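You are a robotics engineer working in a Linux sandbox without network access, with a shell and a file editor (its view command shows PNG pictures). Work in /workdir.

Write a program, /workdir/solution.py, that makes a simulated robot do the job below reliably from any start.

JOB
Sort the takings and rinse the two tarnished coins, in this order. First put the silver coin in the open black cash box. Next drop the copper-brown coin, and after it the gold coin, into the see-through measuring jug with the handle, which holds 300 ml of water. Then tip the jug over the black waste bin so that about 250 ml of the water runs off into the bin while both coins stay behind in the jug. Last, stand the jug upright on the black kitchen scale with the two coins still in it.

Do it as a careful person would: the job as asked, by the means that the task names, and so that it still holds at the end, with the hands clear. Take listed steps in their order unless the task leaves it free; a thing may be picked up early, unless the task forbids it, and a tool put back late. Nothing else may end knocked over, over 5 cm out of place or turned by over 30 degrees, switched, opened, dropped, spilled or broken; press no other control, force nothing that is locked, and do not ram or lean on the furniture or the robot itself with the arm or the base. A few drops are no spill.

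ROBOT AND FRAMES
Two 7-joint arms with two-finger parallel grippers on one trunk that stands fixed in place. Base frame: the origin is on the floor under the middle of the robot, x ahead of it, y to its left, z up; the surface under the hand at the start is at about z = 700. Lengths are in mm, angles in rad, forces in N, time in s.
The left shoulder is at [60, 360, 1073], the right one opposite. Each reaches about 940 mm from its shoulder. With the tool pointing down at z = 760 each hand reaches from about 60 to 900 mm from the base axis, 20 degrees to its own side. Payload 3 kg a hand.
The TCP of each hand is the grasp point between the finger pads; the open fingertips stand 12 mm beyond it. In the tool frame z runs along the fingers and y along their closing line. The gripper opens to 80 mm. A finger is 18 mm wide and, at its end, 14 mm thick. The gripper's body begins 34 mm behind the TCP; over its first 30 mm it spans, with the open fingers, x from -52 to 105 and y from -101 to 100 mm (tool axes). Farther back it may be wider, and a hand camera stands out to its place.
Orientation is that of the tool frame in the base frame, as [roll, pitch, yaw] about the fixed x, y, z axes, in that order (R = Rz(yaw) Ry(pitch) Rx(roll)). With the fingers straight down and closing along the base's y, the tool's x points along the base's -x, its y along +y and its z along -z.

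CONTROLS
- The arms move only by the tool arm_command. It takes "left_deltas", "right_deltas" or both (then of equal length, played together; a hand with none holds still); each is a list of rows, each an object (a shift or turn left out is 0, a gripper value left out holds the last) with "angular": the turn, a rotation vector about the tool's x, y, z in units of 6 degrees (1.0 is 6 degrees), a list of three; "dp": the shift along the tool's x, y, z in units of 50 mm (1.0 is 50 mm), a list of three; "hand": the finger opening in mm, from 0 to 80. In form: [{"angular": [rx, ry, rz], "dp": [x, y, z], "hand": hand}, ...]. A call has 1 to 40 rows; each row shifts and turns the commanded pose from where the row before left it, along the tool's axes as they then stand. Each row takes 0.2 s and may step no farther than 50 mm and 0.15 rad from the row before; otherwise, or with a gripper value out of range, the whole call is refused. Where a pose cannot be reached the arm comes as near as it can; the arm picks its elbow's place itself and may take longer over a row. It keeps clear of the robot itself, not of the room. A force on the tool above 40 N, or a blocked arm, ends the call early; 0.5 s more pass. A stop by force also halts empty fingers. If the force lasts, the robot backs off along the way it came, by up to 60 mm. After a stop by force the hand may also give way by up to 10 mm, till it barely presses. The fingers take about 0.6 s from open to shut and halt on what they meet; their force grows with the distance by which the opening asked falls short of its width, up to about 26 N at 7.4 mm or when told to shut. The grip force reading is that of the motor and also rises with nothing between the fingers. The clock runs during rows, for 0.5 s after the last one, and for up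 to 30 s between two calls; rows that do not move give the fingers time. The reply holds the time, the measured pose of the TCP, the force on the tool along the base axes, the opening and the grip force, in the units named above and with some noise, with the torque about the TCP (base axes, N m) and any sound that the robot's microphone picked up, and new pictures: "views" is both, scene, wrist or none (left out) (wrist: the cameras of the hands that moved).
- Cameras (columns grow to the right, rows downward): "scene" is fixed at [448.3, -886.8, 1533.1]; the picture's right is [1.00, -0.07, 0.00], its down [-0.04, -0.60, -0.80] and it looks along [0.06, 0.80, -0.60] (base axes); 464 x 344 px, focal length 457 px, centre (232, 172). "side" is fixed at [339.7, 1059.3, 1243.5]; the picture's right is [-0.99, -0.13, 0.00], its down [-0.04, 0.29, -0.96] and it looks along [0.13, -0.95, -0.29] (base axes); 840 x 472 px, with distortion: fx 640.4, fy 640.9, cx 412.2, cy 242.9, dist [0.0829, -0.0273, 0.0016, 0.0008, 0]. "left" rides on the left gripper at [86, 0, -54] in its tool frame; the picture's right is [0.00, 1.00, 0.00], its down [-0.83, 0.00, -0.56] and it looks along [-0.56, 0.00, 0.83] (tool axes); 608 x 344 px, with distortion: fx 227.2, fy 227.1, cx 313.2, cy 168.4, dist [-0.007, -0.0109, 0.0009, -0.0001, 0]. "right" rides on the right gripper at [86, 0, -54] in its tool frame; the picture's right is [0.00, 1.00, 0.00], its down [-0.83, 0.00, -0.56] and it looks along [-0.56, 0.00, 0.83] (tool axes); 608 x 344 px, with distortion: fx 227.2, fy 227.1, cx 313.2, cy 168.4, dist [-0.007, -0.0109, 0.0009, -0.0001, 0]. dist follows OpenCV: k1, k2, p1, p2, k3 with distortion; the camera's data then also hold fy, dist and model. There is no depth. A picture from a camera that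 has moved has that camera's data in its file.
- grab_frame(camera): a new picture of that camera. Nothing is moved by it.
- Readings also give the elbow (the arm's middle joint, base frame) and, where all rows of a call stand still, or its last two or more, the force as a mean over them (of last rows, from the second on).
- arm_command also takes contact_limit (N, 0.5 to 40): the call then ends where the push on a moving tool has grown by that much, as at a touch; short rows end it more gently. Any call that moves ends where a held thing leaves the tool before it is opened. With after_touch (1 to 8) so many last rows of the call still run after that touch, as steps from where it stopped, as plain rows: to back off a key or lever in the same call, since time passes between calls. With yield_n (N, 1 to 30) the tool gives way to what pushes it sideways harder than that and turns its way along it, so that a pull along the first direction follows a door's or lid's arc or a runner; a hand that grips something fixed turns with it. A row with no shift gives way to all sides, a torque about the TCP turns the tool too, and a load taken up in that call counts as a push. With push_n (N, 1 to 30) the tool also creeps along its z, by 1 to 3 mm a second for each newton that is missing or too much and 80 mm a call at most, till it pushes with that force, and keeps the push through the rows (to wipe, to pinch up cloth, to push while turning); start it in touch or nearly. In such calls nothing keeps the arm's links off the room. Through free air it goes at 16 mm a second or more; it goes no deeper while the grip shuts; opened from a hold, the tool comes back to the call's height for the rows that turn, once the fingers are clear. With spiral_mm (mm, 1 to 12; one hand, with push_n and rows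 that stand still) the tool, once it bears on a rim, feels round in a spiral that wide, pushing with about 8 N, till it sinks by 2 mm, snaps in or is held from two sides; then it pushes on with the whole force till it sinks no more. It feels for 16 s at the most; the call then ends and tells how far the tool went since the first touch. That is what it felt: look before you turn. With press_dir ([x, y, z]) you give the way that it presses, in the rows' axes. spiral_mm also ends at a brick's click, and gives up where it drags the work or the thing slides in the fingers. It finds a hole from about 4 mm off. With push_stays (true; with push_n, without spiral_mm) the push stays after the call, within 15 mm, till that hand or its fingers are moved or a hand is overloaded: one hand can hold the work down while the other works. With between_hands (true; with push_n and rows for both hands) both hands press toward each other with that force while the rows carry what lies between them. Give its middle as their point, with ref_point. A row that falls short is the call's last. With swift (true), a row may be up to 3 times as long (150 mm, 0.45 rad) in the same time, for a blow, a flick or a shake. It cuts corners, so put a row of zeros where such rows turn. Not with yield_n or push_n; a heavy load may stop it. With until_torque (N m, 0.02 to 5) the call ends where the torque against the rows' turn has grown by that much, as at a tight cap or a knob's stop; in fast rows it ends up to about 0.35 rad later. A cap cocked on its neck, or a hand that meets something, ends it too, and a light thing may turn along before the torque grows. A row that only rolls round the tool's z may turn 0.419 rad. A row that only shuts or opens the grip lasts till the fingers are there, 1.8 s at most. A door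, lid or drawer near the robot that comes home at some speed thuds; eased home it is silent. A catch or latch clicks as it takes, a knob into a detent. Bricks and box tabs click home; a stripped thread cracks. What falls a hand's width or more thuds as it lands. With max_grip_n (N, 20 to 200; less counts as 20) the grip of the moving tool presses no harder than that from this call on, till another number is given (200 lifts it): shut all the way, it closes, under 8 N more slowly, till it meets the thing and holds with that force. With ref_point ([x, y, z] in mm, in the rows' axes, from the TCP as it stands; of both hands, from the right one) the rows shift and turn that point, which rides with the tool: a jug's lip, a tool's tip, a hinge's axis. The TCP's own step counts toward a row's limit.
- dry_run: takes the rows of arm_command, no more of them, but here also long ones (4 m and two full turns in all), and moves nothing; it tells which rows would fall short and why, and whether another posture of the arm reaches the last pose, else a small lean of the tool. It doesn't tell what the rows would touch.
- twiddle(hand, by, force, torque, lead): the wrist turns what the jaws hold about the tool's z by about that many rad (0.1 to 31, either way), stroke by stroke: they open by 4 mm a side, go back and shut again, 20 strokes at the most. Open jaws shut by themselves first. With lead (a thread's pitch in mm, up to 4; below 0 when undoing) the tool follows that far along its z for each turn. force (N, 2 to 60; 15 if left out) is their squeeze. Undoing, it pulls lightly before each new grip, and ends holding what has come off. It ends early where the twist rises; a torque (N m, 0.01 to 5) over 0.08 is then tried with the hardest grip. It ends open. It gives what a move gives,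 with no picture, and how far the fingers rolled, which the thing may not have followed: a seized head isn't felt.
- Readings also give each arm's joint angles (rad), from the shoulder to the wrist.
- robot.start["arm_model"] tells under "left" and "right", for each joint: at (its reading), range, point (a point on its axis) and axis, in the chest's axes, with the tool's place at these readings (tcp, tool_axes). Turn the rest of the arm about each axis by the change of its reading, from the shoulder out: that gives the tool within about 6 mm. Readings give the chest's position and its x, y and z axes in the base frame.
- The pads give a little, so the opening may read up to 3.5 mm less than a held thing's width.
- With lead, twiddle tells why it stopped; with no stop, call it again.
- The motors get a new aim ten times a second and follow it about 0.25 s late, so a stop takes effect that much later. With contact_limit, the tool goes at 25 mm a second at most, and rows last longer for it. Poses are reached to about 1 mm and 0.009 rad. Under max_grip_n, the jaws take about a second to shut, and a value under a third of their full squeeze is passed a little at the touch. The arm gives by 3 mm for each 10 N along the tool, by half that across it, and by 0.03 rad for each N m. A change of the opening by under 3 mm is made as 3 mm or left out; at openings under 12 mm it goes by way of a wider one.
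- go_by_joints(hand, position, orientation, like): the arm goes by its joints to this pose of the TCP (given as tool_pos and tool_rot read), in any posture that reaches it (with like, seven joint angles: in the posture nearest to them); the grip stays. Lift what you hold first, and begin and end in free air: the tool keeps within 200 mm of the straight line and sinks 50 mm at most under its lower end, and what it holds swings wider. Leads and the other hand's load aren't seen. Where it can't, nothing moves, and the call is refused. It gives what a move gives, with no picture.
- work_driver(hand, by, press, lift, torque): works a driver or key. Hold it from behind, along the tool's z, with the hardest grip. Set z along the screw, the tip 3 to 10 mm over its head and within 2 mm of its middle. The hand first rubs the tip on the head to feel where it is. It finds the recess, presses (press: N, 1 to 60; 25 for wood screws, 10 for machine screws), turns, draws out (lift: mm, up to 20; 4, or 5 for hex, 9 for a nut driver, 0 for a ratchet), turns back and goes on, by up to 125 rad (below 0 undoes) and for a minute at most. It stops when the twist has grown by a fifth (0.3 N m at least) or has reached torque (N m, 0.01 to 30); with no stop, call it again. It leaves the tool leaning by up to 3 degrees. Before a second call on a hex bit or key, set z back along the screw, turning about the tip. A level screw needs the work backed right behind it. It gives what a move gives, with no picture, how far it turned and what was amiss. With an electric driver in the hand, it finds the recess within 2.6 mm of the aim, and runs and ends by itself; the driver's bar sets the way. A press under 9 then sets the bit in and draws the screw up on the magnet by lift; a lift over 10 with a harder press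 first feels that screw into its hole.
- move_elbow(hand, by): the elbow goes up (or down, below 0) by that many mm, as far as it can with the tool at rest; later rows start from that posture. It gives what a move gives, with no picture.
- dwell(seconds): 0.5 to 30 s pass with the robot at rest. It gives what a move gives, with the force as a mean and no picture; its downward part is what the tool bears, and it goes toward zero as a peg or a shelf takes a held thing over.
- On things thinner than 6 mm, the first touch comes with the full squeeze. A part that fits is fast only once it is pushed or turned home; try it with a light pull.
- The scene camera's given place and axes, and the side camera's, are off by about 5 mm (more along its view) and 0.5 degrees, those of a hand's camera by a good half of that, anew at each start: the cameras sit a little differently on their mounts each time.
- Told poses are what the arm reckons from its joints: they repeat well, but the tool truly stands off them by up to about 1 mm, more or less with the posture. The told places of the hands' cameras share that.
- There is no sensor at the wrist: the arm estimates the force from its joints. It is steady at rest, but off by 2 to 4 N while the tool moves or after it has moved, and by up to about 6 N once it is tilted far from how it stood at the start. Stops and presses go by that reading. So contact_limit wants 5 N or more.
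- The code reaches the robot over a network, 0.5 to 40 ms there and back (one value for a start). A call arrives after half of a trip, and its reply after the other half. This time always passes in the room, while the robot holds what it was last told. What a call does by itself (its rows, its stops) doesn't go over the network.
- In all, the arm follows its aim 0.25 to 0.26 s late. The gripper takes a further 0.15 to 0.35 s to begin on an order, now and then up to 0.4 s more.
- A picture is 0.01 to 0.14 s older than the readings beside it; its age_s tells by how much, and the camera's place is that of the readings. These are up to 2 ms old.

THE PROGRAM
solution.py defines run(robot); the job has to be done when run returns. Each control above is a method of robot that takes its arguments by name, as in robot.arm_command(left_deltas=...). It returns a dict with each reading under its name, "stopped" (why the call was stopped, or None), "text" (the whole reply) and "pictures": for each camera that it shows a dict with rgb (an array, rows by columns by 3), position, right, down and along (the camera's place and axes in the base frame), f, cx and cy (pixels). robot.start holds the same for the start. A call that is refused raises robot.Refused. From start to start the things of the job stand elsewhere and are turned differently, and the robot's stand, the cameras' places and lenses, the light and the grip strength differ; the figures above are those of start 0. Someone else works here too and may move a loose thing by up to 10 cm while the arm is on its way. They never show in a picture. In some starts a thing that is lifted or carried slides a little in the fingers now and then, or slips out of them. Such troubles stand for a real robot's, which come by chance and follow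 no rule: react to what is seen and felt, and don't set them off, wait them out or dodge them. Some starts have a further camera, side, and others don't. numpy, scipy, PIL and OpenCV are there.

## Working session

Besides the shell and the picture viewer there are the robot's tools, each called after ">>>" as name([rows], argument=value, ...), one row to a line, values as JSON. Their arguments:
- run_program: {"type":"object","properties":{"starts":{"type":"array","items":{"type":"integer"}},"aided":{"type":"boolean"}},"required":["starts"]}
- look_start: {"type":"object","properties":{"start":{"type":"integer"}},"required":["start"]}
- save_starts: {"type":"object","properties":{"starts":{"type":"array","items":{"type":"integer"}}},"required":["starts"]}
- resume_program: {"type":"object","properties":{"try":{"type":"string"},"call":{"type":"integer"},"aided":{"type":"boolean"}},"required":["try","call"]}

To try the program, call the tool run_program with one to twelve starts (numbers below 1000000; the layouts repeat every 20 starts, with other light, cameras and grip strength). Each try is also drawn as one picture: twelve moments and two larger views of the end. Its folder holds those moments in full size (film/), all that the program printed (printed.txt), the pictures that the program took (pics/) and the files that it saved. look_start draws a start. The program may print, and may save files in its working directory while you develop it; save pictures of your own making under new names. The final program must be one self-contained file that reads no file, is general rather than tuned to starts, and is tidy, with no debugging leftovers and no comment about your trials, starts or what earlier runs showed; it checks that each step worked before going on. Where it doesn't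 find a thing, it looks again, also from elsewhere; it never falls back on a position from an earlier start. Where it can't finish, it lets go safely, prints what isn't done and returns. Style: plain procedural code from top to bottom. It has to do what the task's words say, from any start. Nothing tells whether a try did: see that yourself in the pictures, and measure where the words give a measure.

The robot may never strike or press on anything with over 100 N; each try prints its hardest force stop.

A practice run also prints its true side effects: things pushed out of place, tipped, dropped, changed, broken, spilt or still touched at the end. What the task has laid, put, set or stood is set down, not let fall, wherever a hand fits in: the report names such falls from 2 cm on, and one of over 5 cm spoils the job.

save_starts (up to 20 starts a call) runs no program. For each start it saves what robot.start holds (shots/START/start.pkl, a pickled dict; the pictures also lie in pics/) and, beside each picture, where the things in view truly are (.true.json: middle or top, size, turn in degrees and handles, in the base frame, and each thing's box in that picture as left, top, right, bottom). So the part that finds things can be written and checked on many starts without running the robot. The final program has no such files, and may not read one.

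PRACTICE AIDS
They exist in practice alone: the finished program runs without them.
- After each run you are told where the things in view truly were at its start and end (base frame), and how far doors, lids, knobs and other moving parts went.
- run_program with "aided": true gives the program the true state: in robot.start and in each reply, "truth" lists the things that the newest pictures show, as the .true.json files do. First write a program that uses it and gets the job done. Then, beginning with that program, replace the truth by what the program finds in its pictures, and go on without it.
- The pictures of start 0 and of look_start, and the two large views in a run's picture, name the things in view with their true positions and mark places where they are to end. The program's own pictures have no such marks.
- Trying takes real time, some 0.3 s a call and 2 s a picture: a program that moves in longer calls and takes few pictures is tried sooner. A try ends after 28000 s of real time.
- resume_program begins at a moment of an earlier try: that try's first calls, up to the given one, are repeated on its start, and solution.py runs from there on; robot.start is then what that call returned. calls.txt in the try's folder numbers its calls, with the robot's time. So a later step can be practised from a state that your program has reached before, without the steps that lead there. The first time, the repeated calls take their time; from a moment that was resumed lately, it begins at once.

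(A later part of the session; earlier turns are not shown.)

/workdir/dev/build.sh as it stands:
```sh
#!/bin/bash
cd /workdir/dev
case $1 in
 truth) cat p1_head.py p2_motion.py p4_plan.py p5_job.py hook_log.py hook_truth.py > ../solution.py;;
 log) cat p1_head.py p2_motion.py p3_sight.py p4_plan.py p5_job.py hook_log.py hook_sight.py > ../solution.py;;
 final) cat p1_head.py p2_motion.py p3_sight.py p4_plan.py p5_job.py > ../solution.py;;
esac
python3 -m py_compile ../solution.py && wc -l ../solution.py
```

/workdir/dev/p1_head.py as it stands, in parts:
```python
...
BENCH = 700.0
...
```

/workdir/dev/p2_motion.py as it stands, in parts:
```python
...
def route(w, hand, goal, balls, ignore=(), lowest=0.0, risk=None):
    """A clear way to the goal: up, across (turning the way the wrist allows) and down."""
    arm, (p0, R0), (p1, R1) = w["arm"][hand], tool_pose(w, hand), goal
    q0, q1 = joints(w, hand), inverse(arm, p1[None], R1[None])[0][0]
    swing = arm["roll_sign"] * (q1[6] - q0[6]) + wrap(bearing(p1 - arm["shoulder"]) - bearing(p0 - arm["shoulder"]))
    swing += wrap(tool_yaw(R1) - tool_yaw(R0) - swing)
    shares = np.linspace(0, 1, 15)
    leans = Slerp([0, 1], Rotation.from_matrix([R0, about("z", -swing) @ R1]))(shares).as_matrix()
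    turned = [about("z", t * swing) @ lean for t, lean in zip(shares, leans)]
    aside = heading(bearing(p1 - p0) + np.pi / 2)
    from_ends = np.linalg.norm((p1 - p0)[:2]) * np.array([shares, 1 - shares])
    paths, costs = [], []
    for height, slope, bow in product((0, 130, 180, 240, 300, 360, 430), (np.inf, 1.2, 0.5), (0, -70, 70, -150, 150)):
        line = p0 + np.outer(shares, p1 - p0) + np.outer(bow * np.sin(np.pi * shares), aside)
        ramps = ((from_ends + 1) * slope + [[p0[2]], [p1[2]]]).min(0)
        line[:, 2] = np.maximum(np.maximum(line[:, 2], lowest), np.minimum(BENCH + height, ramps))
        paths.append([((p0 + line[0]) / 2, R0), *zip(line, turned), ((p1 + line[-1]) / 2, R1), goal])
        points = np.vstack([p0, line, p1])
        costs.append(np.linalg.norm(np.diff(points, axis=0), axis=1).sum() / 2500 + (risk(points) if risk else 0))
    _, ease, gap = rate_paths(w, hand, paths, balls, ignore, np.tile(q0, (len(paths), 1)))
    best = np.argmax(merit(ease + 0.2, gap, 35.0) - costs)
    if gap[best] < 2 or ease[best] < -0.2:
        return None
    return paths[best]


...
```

View /workdir/v/m.png

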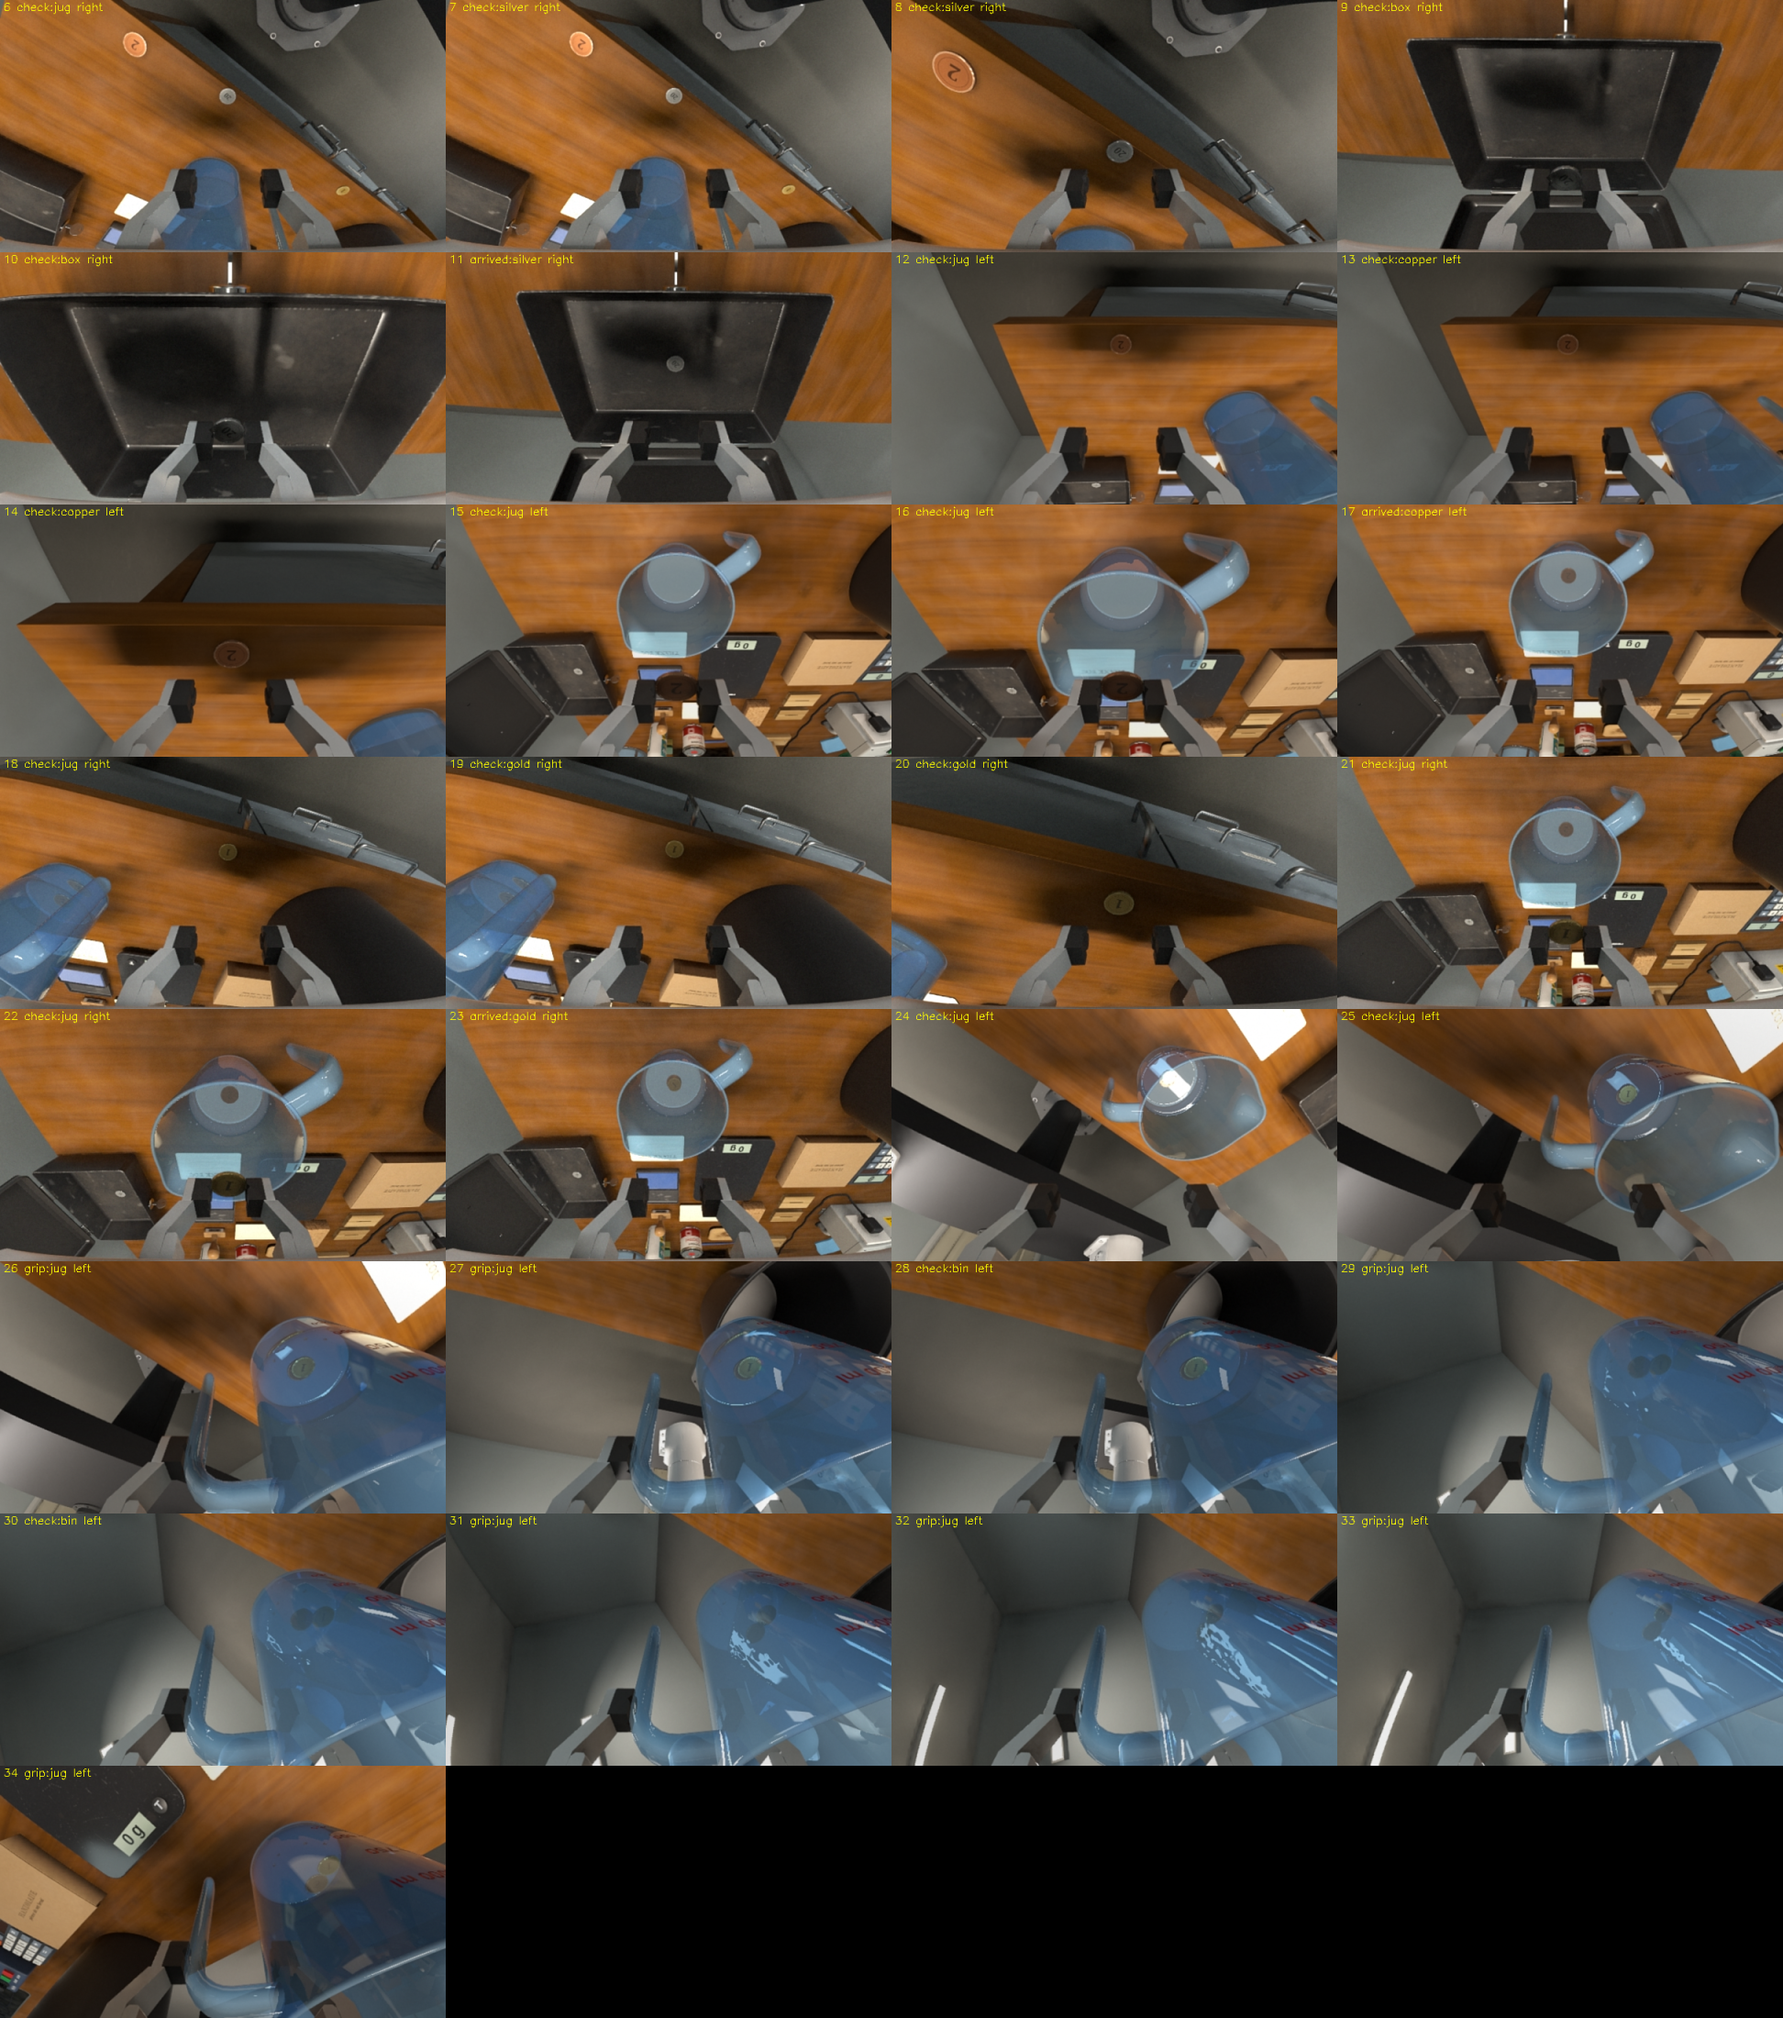

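```bash
cd /workdir/dev; python3 - <<'E'
s=open('p2_motion.py').read()
s=s.replace('''    for height, slope, bow in product((0, 130, 180, 240, 300, 360, 430), (np.inf, 1.2, 0.5), (0, -70, 70, -150, 150)):
''','''    heights = np.r_[BENCH + np.array([0, 130, 180, 240, 300, 350]), max(p0[2], p1[2]) + np.array([0, 30])]
    for height, slope, bow in product(heights, (np.inf, 1.4, 0.7), (0, -70, 70, -150, 150)):
''').replace("np.minimum(BENCH + height, ramps)","np.minimum(height, ramps)")
open('p2_motion.py','w').write(s)
E
./build.sh truth
```

```text
847 ../solution.py
```

>>> run_program(starts=[1,2,3,4,10,13], aided=true)

```text
start 1: the program ran to its end; ended at 187 s after 154 calls; force stops 0; side effects: none; picture: runs/009_start1/film.png
truly, at the start (base frame, mm): coin middle [401.0, 26.0, 701.0], turned -22.0 degrees; cash box middle [540.0, -311.0, 726.0], turned -35.0 degrees; coin middle [322.0, -39.0, 701.0], turned -135.0 degrees; measuring jug middle [522.0, -9.0, 772.0], turned 48.0 degrees; coin middle [605.0, 244.0, 701.0], turned -135.0 degrees; waste bin middle [820.0, 311.0, 835.0], turned -135.0 degrees; kitchen scale pan top [819.0, -69.0, 718.0], turned -135.0 degrees; cash box lid middle [616.0, -205.0, 834.0], turned to 105.0 degrees (shut 0.0, open 105.0)
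truly, at the end (base frame, mm): coin middle [557.0, -348.0, 705.0], turned 56.0 degrees; cash box middle [540.0, -311.0, 727.0], turned -35.0 degrees; coin middle [835.0, -85.0, 723.0], turned -30.0 degrees; measuring jug middle [799.0, -53.0, 790.0], turned 139.0 degrees; coin middle [836.0, -86.0, 725.0], turned 3.0 degrees; waste bin middle [820.0, 311.0, 835.0], turned -135.0 degrees; kitchen scale pan top [819.0, -69.0, 718.0], turned -135.0 degrees
truly, parts that move: cash box lid turns from 0 (shut) to 105 (open) degrees: 105 at the start, 105 to 105 on the way, 105 at the end; kitchen scale tare button slides from 0 (shut) to 2 (open) mm: -0 at the start, -0 to -0 on the way, -0 at the end; cupboard door turns from 0 (shut) to 110 (open) degrees: 0 at the start, 0 to 0 on the way, 0 at the end; glass cleaner trigger turns from 0 (shut) to 20 (open) degrees: -0 at the start, -0 to -0 on the way, -0 at the end; cash box key turns from 0 (shut) to 90 (open) degrees: 0 at the start, 0 to 0 on the way, 0 at the end; mailer lid turns from 0 (shut) to 125 (open) degrees: -0 at the start, -0 to -0 on the way, -0 at the end; equals key slides from 0 (shut) to 2 (open) mm: -0 at the start, -0 to -0 on the way, -0 at the end; plus key slides from 0 (shut) to 2 (open) mm: -0 at the start, -0 to -0 on the way, -0 at the end
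Done: finding the things
Done: the silver coin into the cash box
Done: the copper coin into the jug
Done: the gold coin into the jug
Done: pouring the water off
Done: the jug onto the scale

start 2: the program ran to its end; ended at 125 s after 124 calls; force stops 0; side effects: none; picture: runs/009_start2/film.png
truly, at the start (base frame, mm): coin middle [449.0, 88.0, 701.0], turned -135.0 degrees; cash box middle [595.0, -269.0, 726.0], turned 144.0 degrees; coin middle [420.0, 54.0, 701.0], turned 37.0 degrees; measuring jug middle [561.0, 37.0, 772.0], turned -35.0 degrees; coin middle [656.0, 313.0, 701.0], turned -118.0 degrees; waste bin middle [891.0, 382.0, 835.0], turned -135.0 degrees; kitchen scale pan top [890.0, 1.0, 718.0], turned -135.0 degrees
truly, at the end (base frame, mm): coin middle [585.0, -247.0, 705.0], turned 66.0 degrees; cash box middle [595.0, -269.0, 727.0], turned 144.0 degrees; coin middle [420.0, 54.0, 701.0], turned 37.0 degrees; measuring jug middle [561.0, 37.0, 772.0], turned -35.0 degrees; coin middle [656.0, 313.0, 701.0], turned -118.0 degrees; waste bin middle [891.0, 382.0, 835.0], turned -135.0 degrees; kitchen scale pan top [890.0, 1.0, 718.0], turned -135.0 degrees
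truly, parts that move: cash box lid turns from 0 (shut) to 105 (open) degrees: 105 at the start, 105 to 105 on the way, 105 at the end; cash box key turns from 0 (shut) to 90 (open) degrees: 0 at the start, 0 to 0 on the way, 0 at the end; kitchen scale tare button slides from 0 (shut) to 2 (open) mm: -0 at the start, -0 to -0 on the way, -0 at the end; cupboard door turns from 0 (shut) to 110 (open) degrees: 0 at the start, 0 to 0 on the way, 0 at the end; glass cleaner trigger turns from 0 (shut) to 20 (open) degrees: -0 at the start, -0 to -0 on the way, -0 at the end
Done: finding the things
Stopped, as the silver coin could not be picked up. Not done: the silver coin into the cash box; the copper coin into the jug; the gold coin into the jug; pouring the water off; the jug onto the scale

start 3: the program ran to its end; ended at 192 s after 166 calls; force stops 0; side effects: water jug is still touched; picture: runs/009_start3/film.png
truly, at the start (base frame, mm): coin middle [461.0, 153.0, 701.0], turned -164.0 degrees; cash box middle [570.0, -250.0, 726.0], turned -46.0 degrees; coin middle [392.0, 81.0, 701.0], turned 65.0 degrees; measuring jug middle [594.0, 115.0, 772.0], turned 46.0 degrees; coin middle [640.0, 350.0, 701.0], turned -135.0 degrees; waste bin middle [856.0, 417.0, 835.0], turned -135.0 degrees; kitchen scale pan top [854.0, 37.0, 718.0], turned -135.0 degrees; cash box lid middle [663.0, -160.0, 834.0], turned to 105.0 degrees (shut 0.0, open 105.0)
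truly, at the end (base frame, mm): coin middle [571.0, -250.0, 705.0], turned -128.0 degrees; cash box middle [570.0, -250.0, 727.0], turned -46.0 degrees; coin middle [346.0, 475.0, 1134.0], turned 36.0 degrees; measuring jug middle [378.0, 486.0, 1209.0], turned 17.0 degrees; coin middle [343.0, 473.0, 1137.0], turned -135.0 degrees; waste bin middle [856.0, 417.0, 835.0], turned -135.0 degrees; kitchen scale pan top [854.0, 37.0, 718.0], turned -135.0 degrees
truly, parts that move: cash box lid turns from 0 (shut) to 105 (open) degrees: 105 at the start, 105 to 105 on the way, 105 at the end; glass cleaner trigger turns from 0 (shut) to 20 (open) degrees: -0 at the start, -0 to -0 on the way, -0 at the end; kitchen scale tare button slides from 0 (shut) to 2 (open) mm: -0 at the start, -0 to -0 on the way, -0 at the end; cupboard door turns from 0 (shut) to 110 (open) degrees: 0 at the start, 0 to 0 on the way, 0 at the end; cash box key turns from 0 (shut) to 90 (open) degrees: 0 at the start, 0 to 0 on the way, 0 at the end; mailer lid turns from 0 (shut) to 125 (open) degrees: -0 at the start, -0 to -0 on the way, -0 at the end; equals key slides from 0 (shut) to 2 (open) mm: -0 at the start, -0 to -0 on the way, -0 at the end; plus key slides from 0 (shut) to 2 (open) mm: -0 at the start, -0 to -0 on the way, -0 at the end
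Done: finding the things
Done: the silver coin into the cash box
Done: the copper coin into the jug
Done: the gold coin into the jug
Done: pouring the water off
Stopped, as the jug slipped out of the fingers. Not done: the jug onto the scale

start 4: the program ran to its end; ended at 200 s after 153 calls; force stops 0; side effects: none; picture: runs/009_start4/film.png
truly, at the start (base frame, mm): coin middle [447.0, 167.0, 701.0], turned -174.0 degrees; cash box middle [603.0, -239.0, 726.0], turned -23.0 degrees; coin middle [334.0, 40.0, 701.0], turned 114.0 degrees; measuring jug middle [560.0, 107.0, 772.0], turned 134.0 degrees; coin middle [640.0, 350.0, 701.0], turned -135.0 degrees; waste bin middle [856.0, 417.0, 835.0], turned -135.0 degrees; kitchen scale pan top [854.0, 37.0, 718.0], turned -135.0 degrees
truly, at the end (base frame, mm): coin middle [603.0, -237.0, 705.0], turned -62.0 degrees; cash box middle [603.0, -239.0, 727.0], turned -23.0 degrees; coin middle [880.0, 21.0, 723.0], turned -130.0 degrees; measuring jug middle [841.0, 50.0, 790.0], turned 140.0 degrees; coin middle [881.0, 21.0, 725.0], turned -137.0 degrees; waste bin middle [856.0, 417.0, 835.0], turned -135.0 degrees; kitchen scale pan top [854.0, 37.0, 718.0], turned -135.0 degrees
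truly, parts that move: cash box lid turns from 0 (shut) to 105 (open) degrees: 105 at the start, 105 to 105 on the way, 105 at the end; glass cleaner trigger turns from 0 (shut) to 20 (open) degrees: -0 at the start, -0 to -0 on the way, -0 at the end; kitchen scale tare button slides from 0 (shut) to 2 (open) mm: -0 at the start, -0 to -0 on the way, -0 at the end; cupboard door turns from 0 (shut) to 110 (open) degrees: 0 at the start, 0 to 0 on the way, 0 at the end; cash box key turns from 0 (shut) to 90 (open) degrees: 0 at the start, 0 to 0 on the way, 0 at the end; mailer lid turns from 0 (shut) to 125 (open) degrees: -0 at the start, -0 to -0 on the way, -0 at the end; equals key slides from 0 (shut) to 2 (open) mm: -0 at the start, -0 to -0 on the way, -0 at the end; top drawer slides from 0 (shut) to 380 (open) mm: 0 at the start, 0 to 0 on the way, 0 at the end
Done: finding the things
Done: the silver coin into the cash box
Done: the copper coin into the jug
Done: the gold coin into the jug
Done: pouring the water off
Done: the jug onto the scale

start 10: the program ran to its end; ended at 202 s after 157 calls; force stops 0; side effects: none; picture: runs/009_start10/film.png
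truly, at the start (base frame, mm): coin middle [410.0, -107.0, 701.0], turned 115.0 degrees; cash box middle [730.0, -303.0, 726.0], turned 31.0 degrees; coin middle [411.0, -187.0, 701.0], turned -161.0 degrees; measuring jug middle [520.0, -65.0, 772.0], turned -90.0 degrees; coin middle [405.0, 150.0, 701.0], turned -90.0 degrees; waste bin middle [510.0, 350.0, 835.0], turned -90.0 degrees; kitchen scale pan top [778.0, 80.0, 718.0], turned -90.0 degrees; cash box lid middle [664.0, -191.0, 834.0], turned to 105.0 degrees (shut 0.0, open 105.0)
truly, at the end (base frame, mm): coin middle [749.0, -336.0, 705.0], turned -25.0 degrees; cash box middle [730.0, -303.0, 727.0], turned 31.0 degrees; coin middle [769.0, 52.0, 723.0], turned 3.0 degrees; measuring jug middle [785.0, 98.0, 790.0], turned 70.0 degrees; coin middle [768.0, 51.0, 725.0], turned -63.0 degrees; waste bin middle [510.0, 350.0, 835.0], turned -90.0 degrees; kitchen scale pan top [778.0, 80.0, 718.0], turned -90.0 degrees
truly, parts that move: cash box lid turns from 0 (shut) to 105 (open) degrees: 105 at the start, 105 to 105 on the way, 105 at the end; cupboard door turns from 0 (shut) to 110 (open) degrees: 0 at the start, 0 to 0 on the way, 0 at the end; glass cleaner trigger turns from 0 (shut) to 20 (open) degrees: -0 at the start, -0 to -0 on the way, -0 at the end; cash box key turns from 0 (shut) to 90 (open) degrees: 0 at the start, 0 to 0 on the way, 0 at the end; kitchen scale tare button slides from 0 (shut) to 2 (open) mm: -0 at the start, -0 to -0 on the way, -0 at the end; mailer lid turns from 0 (shut) to 125 (open) degrees: -0 at the start, -0 to -0 on the way, -0 at the end; equals key slides from 0 (shut) to 2 (open) mm: -0 at the start, -0 to -0 on the way, -0 at the end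; plus key slides from 0 (shut) to 2 (open) mm: -0 at the start, -0 to -0 on the way, -0 at the end
Done: finding the things
Done: the silver coin into the cash box
Done: the copper coin into the jug
Done: the gold coin into the jug
Done: pouring the water off
Done: the jug onto the scale

start 13: the program ran to its end; ended at 155 s after 146 calls; force stops 0; side effects: none; picture: runs/009_start13/film.png
truly, at the start (base frame, mm): coin middle [455.0, -220.0, 701.0], turned -90.0 degrees; cash box middle [815.0, -368.0, 726.0], turned -169.0 degrees; coin middle [464.0, -286.0, 701.0], turned 85.0 degrees; measuring jug middle [577.0, -201.0, 772.0], turned -93.0 degrees; coin middle [467.0, 92.0, 701.0], turned 26.0 degrees; waste bin middle [560.0, 300.0, 835.0], turned -90.0 degrees; kitchen scale pan top [828.0, 30.0, 718.0], turned -90.0 degrees
truly, at the end (base frame, mm): 
truly, parts that move: cash box key turns from 0 (shut) to 90 (open) degrees: 0 at the start, 0 to 0 on the way, 0 at the end; kitchen scale tare button slides from 0 (shut) to 2 (open) mm: -0 at the start, -0 to -0 on the way, -0 at the end; cupboard door turns from 0 (shut) to 110 (open) degrees: 0 at the start, 0 to 0 on the way, 0 at the end; cash box lid turns from 0 (shut) to 105 (open) degrees: 105 at the start, 105 to 105 on the way, 105 at the end; glass cleaner trigger turns from 0 (shut) to 20 (open) degrees: -0 at the start, -0 to -0 on the way, -0 at the end
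Done: finding the things
Stopped, as the silver coin could not be picked up. Not done: the silver coin into the cash box; the copper coin into the jug; the gold coin into the jug; pouring the water off; the jug onto the scale
```

```bash
cd /workdir; sh() { sed 's/<run//; s/<move_coin//; s/stopped in row/STOP/; s/the force on the tool changed by as much as was asked/touch/' "$1" | cut -c1-${2:-230}; }; sh runs/009_start2/trace.txt | sed -n 8,50p; echo ======; sh runs/009_start13/trace.txt | sed -n 8,42p; echo =====;  sh runs/009_start3/trace.txt 330| grep -v 'TRUTH [cg]' | tail -22
```

```text
15 21.3 set_opening<pick_up_coin right 1 [399.8, -521.0, 1258.3] [3.14, 0.356, -2.094] F [0.5, -1.2, -0.3] w 42.1 q [0.1, -0.68, -0.51, 2.17, 0.04, 1.51, -1.37]  
16 26.9 move<reach<travel<pick_up_coin right 19 [405.5, 98.9, 835.0] [-3.14, 0.381, 2.88] F [0.0, 2.3, -0.6] w 42.1 q [0.37, 0.54, 0.62, 2.12, -1.11, 0.75, 2.07]  
  check jug 0.0
20 28.4 move<reach<pick_up_coin right 1 [404.9, 100.1, 834.9] [-3.138, 0.381, 2.88] F [0.8, 1.5, -0.6] w 42.1 q [0.37, 0.54, 0.62, 2.12, -1.1, 0.75, 2.07]  
  check silver 0.0
22 30.2 move<reach<pick_up_coin right 6 [442.6, 90.0, 741.3] [3.139, 0.382, 2.883] F [-1.1, -0.7, -0.5] w 42.1 q [0.74, 0.71, 0.14, 2.0, -1.08, 0.49, 2.08]  
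  check silver 0.0
24 31.5 move<reach<pick_up_coin right 4 [449.5, 88.3, 720.7] [3.134, 0.375, 2.873] F [-2.4, 0.4, -0.9] w 42.1 q [0.76, 0.76, 0.1, 1.97, -1.07, 0.45, 2.08]  
25 32.2 move<reach<pick_up_coin right 1 [450.1, 87.4, 720.5] [-3.136, 0.377, 2.886] F [-1.2, 0.6, -1.7] w 42.1 q [0.76, 0.76, 0.1, 1.96, -1.07, 0.46, 2.06]  
26 32.9 move<reach<pick_up_coin right 1 [449.6, 87.5, 721.4] [3.14, 0.382, 2.877] F [-2.2, 0.4, -1.4] w 42.1 q [0.79, 0.76, 0.07, 1.97, -1.05, 0.45, 2.07]  
27 34.9 move<touch_down<pick_up_coin right 11 [451.6, 88.0, 714.7] [3.14, 0.382, 2.877] F [-0.7, -1.1, 0.7] w 42.1 q [0.79, 0.78, 0.06, 1.96, -1.06, 0.44, 2.08] STOP 7 (right hand): touch; the commanded pose now lies on the row's 
28 36.0 set_opening<pick_up_coin right 1 [451.6, 88.0, 714.7] [3.14, 0.382, 2.875] F [-0.6, -0.9, 0.5] w 20.0 q [0.79, 0.78, 0.06, 1.96, -1.06, 0.44, 2.08]  
   TRUTH silver moved [449.  89.] -> [446.  88.] [446.0, 88.0, 712.0] -134.0 0
29 37.3 move<pick_up_coin right 4 [448.7, 87.8, 726.0] [3.139, 0.382, 2.885] F [-0.7, 0.7, -1.3] w 20.0 q [0.79, 0.74, 0.07, 1.98, -1.05, 0.45, 2.06]  
   TRUTH silver moved [446.  88.] -> [418.  96.] [418.0, 96.0, 784.0] -135.0 0
30 39.2 move<pick_up_coin right 7 [420.1, 95.8, 797.9] [-3.138, 0.379, 2.878] F [-0.1, -0.1, -1.5] w 20.0 q [0.78, 0.55, 0.15, 2.1, -0.93, 0.54, 1.99]  
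   TRUTH silver moved [418.  96.] -> [ 585. -247.] [585.0, -247.0, 705.0] 66.0 0
31 46.3 move<reach<deliver_coin right 33 [586.9, -260.5, 880.0] [3.14, 0.38, 0.316] F [-0.2, -0.9, -0.3] w 0.0 q [-0.86, 1.02, 1.28, 1.88, -0.91, 1.5, -2.66] STOP 31 (right hand): the held thing left the tool; the commanded pose i
  arrived silver False [585.0, -247.0, 705.0] 0 46.3
34 48.2 set_opening<pick_up_coin right 1 [586.9, -260.0, 880.2] [3.14, 0.38, 0.316] F [-0.2, -0.8, -0.2] w 41.9 q [-0.86, 1.02, 1.28, 1.88, -0.91, 1.5, -2.66]  
35 54.6 move<reach<travel<pick_up_coin right 28 [585.0, -247.4, 841.9] [-3.141, 0.0, -3.01] F [-0.4, 0.1, -0.3] w 41.9 q [-0.59, 0.5, 0.77, 2.24, -0.61, 0.62, 0.5]  
  check jug 0.0
39 55.4 move<reach<pick_up_coin right 1 [585.6, -247.1, 842.1] [-3.141, 0.0, -3.01] F [-1.3, 0.3, -1.3] w 41.9 q [-0.59, 0.5, 0.77, 2.23, -0.61, 0.62, 0.5]  
  check silver 0.0
41 57.1 move<reach<pick_up_coin right 6 [584.3, -247.1, 739.8] [-3.141, 0.0, -3.01] F [0.2, -0.2, -2.1] w 41.9 q [-0.42, 0.73, 0.55, 2.15, -0.84, 0.48, 0.66]  
  check silver 0.0
43 58.4 move<reach<pick_up_coin right 4 [585.2, -247.6, 718.9] [3.14, 0.0, -3.01] F [1.0, -1.2, -0.1] w 41.9 q [-0.4, 0.79, 0.52, 2.12, -0.89, 0.47, 0.69]  
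44 59.5 move<touch_down<pick_up_coin right 11 [584.9, -246.6, 718.7] [3.14, 0.0, -3.01] F [1.3, -1.2, 0.1] w 41.9 q [-0.4, 0.79, 0.52, 2.12, -0.89, 0.47, 0.69] STOP 3 (right hand): touch; the commanded pose now lies on the row's l
45 61.2 move<pick_up_coin right 6 [585.0, -247.5, 842.1] [-3.141, 0.0, -3.01] F [-1.1, -0.1, -1.9] w 41.9 q [-0.61, 0.51, 0.79, 2.23, -0.63, 0.63, 0.52]  
46 62.4 set_opening<pick_up_coin right 1 [585.0, -247.5, 842.0] [-3.141, 0.0, -3.01] F [-0.8, -0.3, -1.7] w 41.9 q [-0.61, 0.51, 0.79, 2.23, -0.63, 0.63, 0.51]  
47 63.4 move<reach<travel<pick_up_coin right 1 [585.0, -247.5, 842.0] [-3.141, 0.0, -3.01] F [-0.8, -0.1, -1.6] w 41.9 q [-0.61, 0.51, 0.79, 2.23, -0.63, 0.63, 0.51]  
  check jug 0.0
51 64.2 move<reach<pick_up_coin right 1 [586.1, -246.8, 842.0] [-3.141, 0.0, -3.01] F [-0.4, 0.6, -0.7] w 41.9 q [-0.61, 0.51, 0.79, 2.23, -0.63, 0.63, 0.52]  
  check silver 0.0
53 66.0 move<reach<pick_up_coin right 6 [584.3, -246.4, 739.5] [-3.141, 0.0, -3.01] F [0.4, 0.6, 1.1] w 41.9 q [-0.41, 0.73, 0.54, 2.15, -0.84, 0.48, 0.65]  
  check silver 0.0
55 67.3 move<reach<pick_up_coin right 4 [584.8, -246.7, 719.5] [3.142, 0.0, -3.018] F [0.6, -1.9, 0.2] w 41.9 q [-0.39, 0.78, 0.52, 2.12, -0.89, 0.47, 0.7]  
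56 68.0 move<reach<pick_up_coin right 1 [585.3, -247.6, 719.5] [-3.142, 0.0, -3.009] F [0.0, -0.6, -1.3] w 41.9 q [-0.4, 0.78, 0.52, 2.12, -0.89, 0.47, 0.68]  
57 68.7 move<reach<pick_up_coin right 1 [584.6, -247.0, 719.0] [3.14, 0.0, -3.011] F [0.2, -1.4, -1.6] w 41.9 q [-0.4, 0.79, 0.52, 2.12, -0.89, 0.46, 0.69]  
58 70.0 move<touch_down<pick_up_coin right 11 [584.8, -246.5, 718.6] [3.136, 0.0, -3.009] F [-2.0, -0.6, 0.2] w 41.9 q [-0.4, 0.79, 0.52, 2.12, -0.89, 0.46, 0.68] STOP 4 (right hand): touch; the commanded pose now lies on the row'
59 71.7 move<pick_up_coin right 6 [584.8, -246.9, 841.2] [3.142, 0.0, -3.011] F [-0.1, 1.5, -1.3] w 41.9 q [-0.6, 0.51, 0.78, 2.24, -0.62, 0.62, 0.51]  
60 72.9 set_opening<pick_up_coin right 1 [584.9, -246.8, 841.2] [3.142, 0.0, -3.009] F [-0.2, 1.6, -0.8] w 41.9 q [-0.6, 0.51, 0.78, 2.23, -0.62, 0.62, 0.51]  
61 74.0 move<reach<travel<pick_up_coin right 1 [584.7, -246.9, 842.3] [3.142, 0.0, -3.011] F [-0.7, 1.4, -1.3] w 41.9 q [-0.6, 0.51, 0.78, 2.24, -0.62, 0.63, 0.51]  
======
15 20.5 set_opening<pick_up_coin right 1 [399.6, -520.5, 1259.3] [-3.138, 0.349, -2.094] F [1.1, -0.6, 0.6] w 42.0 q [-0.17, -0.61, -0.32, 2.17, 0.17, 1.52, -1.5]  
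16 24.1 move<reach<travel<pick_up_coin right 13 [453.4, -217.6, 844.0] [3.14, 0.0, 2.887] F [0.9, -1.7, 0.2] w 42.0 q [-0.16, 0.12, 0.47, 2.67, -0.14, 0.37, 0.7]  
  check jug 0.0
20 24.9 move<reach<pick_up_coin right 1 [455.5, -220.4, 841.1] [3.14, -0.002, 2.88] F [0.0, -0.6, -0.1] w 42.0 q [-0.16, 0.13, 0.46, 2.66, -0.15, 0.37, 0.71]  
  check silver 0.0
22 26.7 move<reach<pick_up_coin right 6 [455.1, -220.5, 740.2] [3.14, -0.002, 2.88] F [0.3, -1.5, 0.3] w 42.0 q [0.06, 0.47, 0.16, 2.57, -0.55, 0.13, 1.02]  
  check silver 0.0
24 28.1 move<reach<pick_up_coin right 4 [454.9, -220.2, 719.5] [3.138, 0.0, 2.88] F [0.1, -0.4, 0.0] w 42.0 q [0.12, 0.54, 0.1, 2.54, -0.58, 0.08, 1.04]  
25 30.1 move<touch_down<pick_up_coin right 11 [455.2, -220.5, 712.4] [-3.141, 0.0, 2.88] F [-0.1, -1.2, -0.2] w 42.0 q [0.15, 0.56, 0.07, 2.52, -0.58, 0.07, 1.05] STOP 7 (right hand): touch; the commanded pose now lies on the row'
26 31.7 set_opening<pick_up_coin right 1 [455.1, -220.4, 712.3] [-3.141, 0.0, 2.88] F [-0.6, -1.7, -0.2] w 19.8 q [0.15, 0.56, 0.07, 2.52, -0.58, 0.07, 1.05]  
27 33.0 move<pick_up_coin right 4 [455.1, -219.9, 724.6] [-3.141, 0.0, 2.88] F [-1.3, -0.7, -1.8] w 19.8 q [0.12, 0.52, 0.11, 2.54, -0.57, 0.1, 1.04]  
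28 35.1 move<pick_up_coin right 7 [454.9, -219.1, 801.7] [-3.141, 0.0, 2.878] F [-0.6, -1.8, -1.8] w 0.0 q [-0.1, 0.26, 0.37, 2.64, -0.36, 0.27, 0.87] STOP 7 (right hand): the held thing left the tool; the commanded pose is now th
29 40.1 move<reach<deliver_coin right 20 [815.0, -367.6, 823.7] [3.14, -0.004, 1.766] F [-0.1, -1.5, -1.2] w 0.0 q [-0.1, 0.96, 0.14, 1.23, -0.13, 0.95, 1.43]  
  arrived silver False [455.0, -218.0, 701.0] 0 40.1
32 42.0 set_opening<pick_up_coin right 1 [814.8, -367.8, 823.6] [3.14, -0.004, 1.766] F [-0.2, -1.1, -0.4] w 41.6 q [-0.1, 0.96, 0.14, 1.23, -0.13, 0.95, 1.43]  
33 46.4 move<reach<travel<pick_up_coin right 17 [455.0, -217.2, 841.9] [-3.14, -0.001, -2.358] F [1.8, -1.6, 0.2] w 41.6 q [-0.34, 0.14, 0.64, 2.66, -0.24, 0.38, -0.26]  
  check jug 0.0
37 47.2 move<reach<pick_up_coin right 1 [455.8, -218.6, 841.6] [-3.14, -0.002, -2.36] F [0.2, -0.4, 0.2] w 41.6 q [-0.34, 0.14, 0.64, 2.66, -0.24, 0.38, -0.26]  
  check silver 0.0
39 49.0 move<reach<pick_up_coin right 6 [454.4, -217.7, 740.3] [-3.14, -0.004, -2.351] F [-0.9, -1.0, -0.5] w 41.6 q [-0.06, 0.49, 0.26, 2.54, -0.75, 0.18, 0.12]  
  check silver 0.0
41 50.4 move<reach<pick_up_coin right 4 [454.9, -217.8, 719.4] [3.136, 0.002, -2.36] F [0.2, -0.7, 0.5] w 41.6 q [-0.0, 0.55, 0.19, 2.51, -0.8, 0.13, 0.17]  
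42 51.1 move<reach<pick_up_coin right 1 [455.0, -218.2, 719.5] [-3.138, 0.005, -2.351] F [0.7, -2.2, 0.0] w 41.6 q [0.02, 0.55, 0.17, 2.51, -0.82, 0.12, 0.18]  
43 51.9 move<reach<pick_up_coin right 1 [455.1, -217.9, 719.0] [-3.141, -0.005, -2.36] F [-0.4, -1.8, -0.6] w 41.6 q [0.0, 0.55, 0.19, 2.5, -0.8, 0.14, 0.17]  
44 53.9 move<touch_down<pick_up_coin right 11 [455.8, -217.9, 712.4] [-3.141, -0.005, -2.36] F [0.4, -1.3, 0.7] w 41.6 q [0.02, 0.57, 0.16, 2.49, -0.81, 0.13, 0.18] STOP 7 (right hand): touch; the commanded pose now lies on the ro
45 55.5 set_opening<pick_up_coin right 1 [455.7, -217.8, 712.4] [-3.141, -0.005, -2.36] F [0.6, -0.5, 0.4] w 19.4 q [0.02, 0.57, 0.16, 2.49, -0.81, 0.13, 0.18]  
46 56.8 move<pick_up_coin right 4 [454.6, -218.5, 724.2] [3.138, 0.004, -2.351] F [1.0, -0.4, -1.5] w 19.4 q [-0.01, 0.54, 0.2, 2.52, -0.79, 0.14, 0.16]  
47 58.8 move<pick_up_coin right 7 [454.3, -218.1, 802.0] [-3.14, -0.004, -2.358] F [-0.2, -0.3, -2.2] w 19.4 q [-0.27, 0.29, 0.51, 2.62, -0.51, 0.3, -0.07]  
48 62.0 move<reach<deliver_coin right 21 [605.7, -356.1, 880.0] [3.14, 0.0, 2.855] F [0.6, 0.6, -1.2] w 0.0 q [-0.44, 0.32, 0.44, 2.23, -0.22, 0.63, 0.45] STOP 11 (right hand): the held thing left the tool; the commanded pose is n
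  arrived silver False [454.0, -218.0, 791.0] 0 58.8
51 64.1 set_opening<pick_up_coin right 1 [605.5, -356.1, 880.1] [3.14, 0.0, 2.855] F [0.4, 0.3, -0.8] w 41.6 q [-0.44, 0.32, 0.44, 2.23, -0.22, 0.63, 0.45]  
52 66.8 move<reach<travel<pick_up_coin right 9 [453.9, -217.9, 841.4] [3.14, -0.002, -2.356] F [1.0, -0.8, 1.4] w 41.6 q [-0.38, 0.15, 0.68, 2.66, -0.25, 0.38, -0.26]  
  check jug 0.0
56 67.6 move<reach<pick_up_coin right 1 [455.1, -218.4, 842.6] [-3.136, 0.002, -2.358] F [-0.3, -0.7, -0.1] w 41.6 q [-0.38, 0.14, 0.68, 2.66, -0.26, 0.38, -0.25]  
  check silver 0.0
=====
146 170.6 move<touch_down<stand_jug<weigh_jug left 18 [795.1, 87.0, 846.5] [-3.126, 0.001, -2.266] F [0.0, 1.8, 2.2] w 47.1 q [0.36, 1.05, -0.0, 1.01, 0.01, 1.07, 1.23] STOP 4 (left hand): touch; the commanded pose now lies on the row's line, as far along as the tool got 
   TRUTH jug moved [852.  38.] -> [849.  39.] [839.0, 49.0, 846.0] 135.0 4
147 172.3 move<stand_jug<weigh_jug left 6 [793.9, 86.5, 901.6] [3.126, 0.005, -2.263] F [0.9, 0.0, -1.4] w 47.1 q [0.36, 1.0, -0.01, 0.95, 0.0, 1.21, 1.24]  
148 173.8 move<reach<carry_jug<weigh_jug left 2 [794.3, 87.1, 901.7] [3.136, -0.004, -2.274] F [1.3, -0.6, -3.0] w 47.1 q [0.36, 0.99, -0.0, 0.96, 0.01, 1.19, 1.22]  
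  grip: expected centre [843.  46. 860.] yaw 140 tilt 0.4 true [840.0, 49.0, 847.0] 134.0 4
  check scale 0.0
153 175.7 move<reach<stand_jug<weigh_jug left 6 [794.8, 86.6, 847.5] [-3.131, 0.005, -2.265] F [1.2, -0.5, -0.2] w 46.5 q [0.36, 1.05, -0.01, 1.0, 0.01, 1.08, 1.23]  
154 177.2 move<touch_down<stand_jug<weigh_jug left 19 [795.0, 86.7, 846.7] [-3.13, 0.0, -2.267] F [0.7, 0.4, 1.7] w 46.5 q [0.36, 1.05, -0.01, 1.0, 0.01, 1.08, 1.23] STOP 5 (left hand): touch; the commanded pose now lies on the row's line, as far along as the tool got 
   TRUTH jug moved [852.  38.] -> [848.  39.] [839.0, 50.0, 846.0] 128.0 4
155 179.4 move<stand_jug<weigh_jug left 6 [793.8, 87.3, 901.4] [3.131, 0.002, -2.265] F [-0.1, -1.2, -2.0] w 44.9 q [0.36, 0.99, -0.01, 0.96, 0.01, 1.2, 1.23]  
156 180.9 move<reach<carry_jug<weigh_jug left 2 [794.1, 87.1, 902.0] [-3.141, -0.002, -2.272] F [1.2, -0.8, -0.8] w 44.9 q [0.36, 0.98, -0.01, 0.98, 0.01, 1.18, 1.22]  
  grip: expected centre [843.  46. 861.] yaw 140 tilt 0.1 true [840.0, 49.0, 847.0] 127.0 4
  check scale 0.0
161 182.7 move<reach<stand_jug<weigh_jug left 6 [795.2, 86.9, 847.0] [-3.131, -0.002, -2.271] F [0.6, 0.3, -0.8] w 44.6 q [0.36, 1.06, -0.01, 1.0, 0.02, 1.08, 1.22]  
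   TRUTH jug moved [849.  37.] -> [838.  51.] [830.0, 63.0, 793.0] 124.0 2
162 184.7 move<touch_down<stand_jug<weigh_jug left 18 [796.3, 85.8, 844.3] [-3.122, 0.007, -2.272] F [1.1, -2.3, 0.1] w 4.2 q [0.36, 1.06, -0.01, 1.0, 0.01, 1.06, 1.22] STOP 5 (left hand): the held thing left the tool; the commanded pose is now the measured one 
   TRUTH jug moved [838.  51.] -> [834.  54.] [826.0, 66.0, 848.0] 124.0 5
163 186.4 move<stand_jug<weigh_jug left 6 [794.1, 87.3, 900.7] [3.135, -0.002, -2.272] F [0.8, -1.6, -3.8] w 3.9 q [0.36, 0.99, -0.02, 0.96, 0.01, 1.19, 1.22]  
164 187.6 move<reach<carry_jug<weigh_jug left 2 [794.0, 87.3, 902.5] [3.138, 0.005, -2.264] F [1.1, -1.3, -0.3] w 3.9 q [0.37, 0.99, -0.02, 0.97, 0.01, 1.18, 1.23]  
  grip: expected centre [843.  47. 861.] yaw 140 tilt 0.4 true [826.0, 66.0, 850.0] 125.0 5
   TRUTH jug moved [834.  54.] -> [364. 482.] [378.0, 486.0, 1209.0] 17.0 17
166 191.9 move<reach<travel<park left 17 [401.3, 521.9, 1258.3] [3.14, 0.351, 2.091] F [0.8, -0.6, -3.9] w 3.8 q [0.14, -0.68, -0.53, 2.17, 0.01, 1.5, -1.35]  
```

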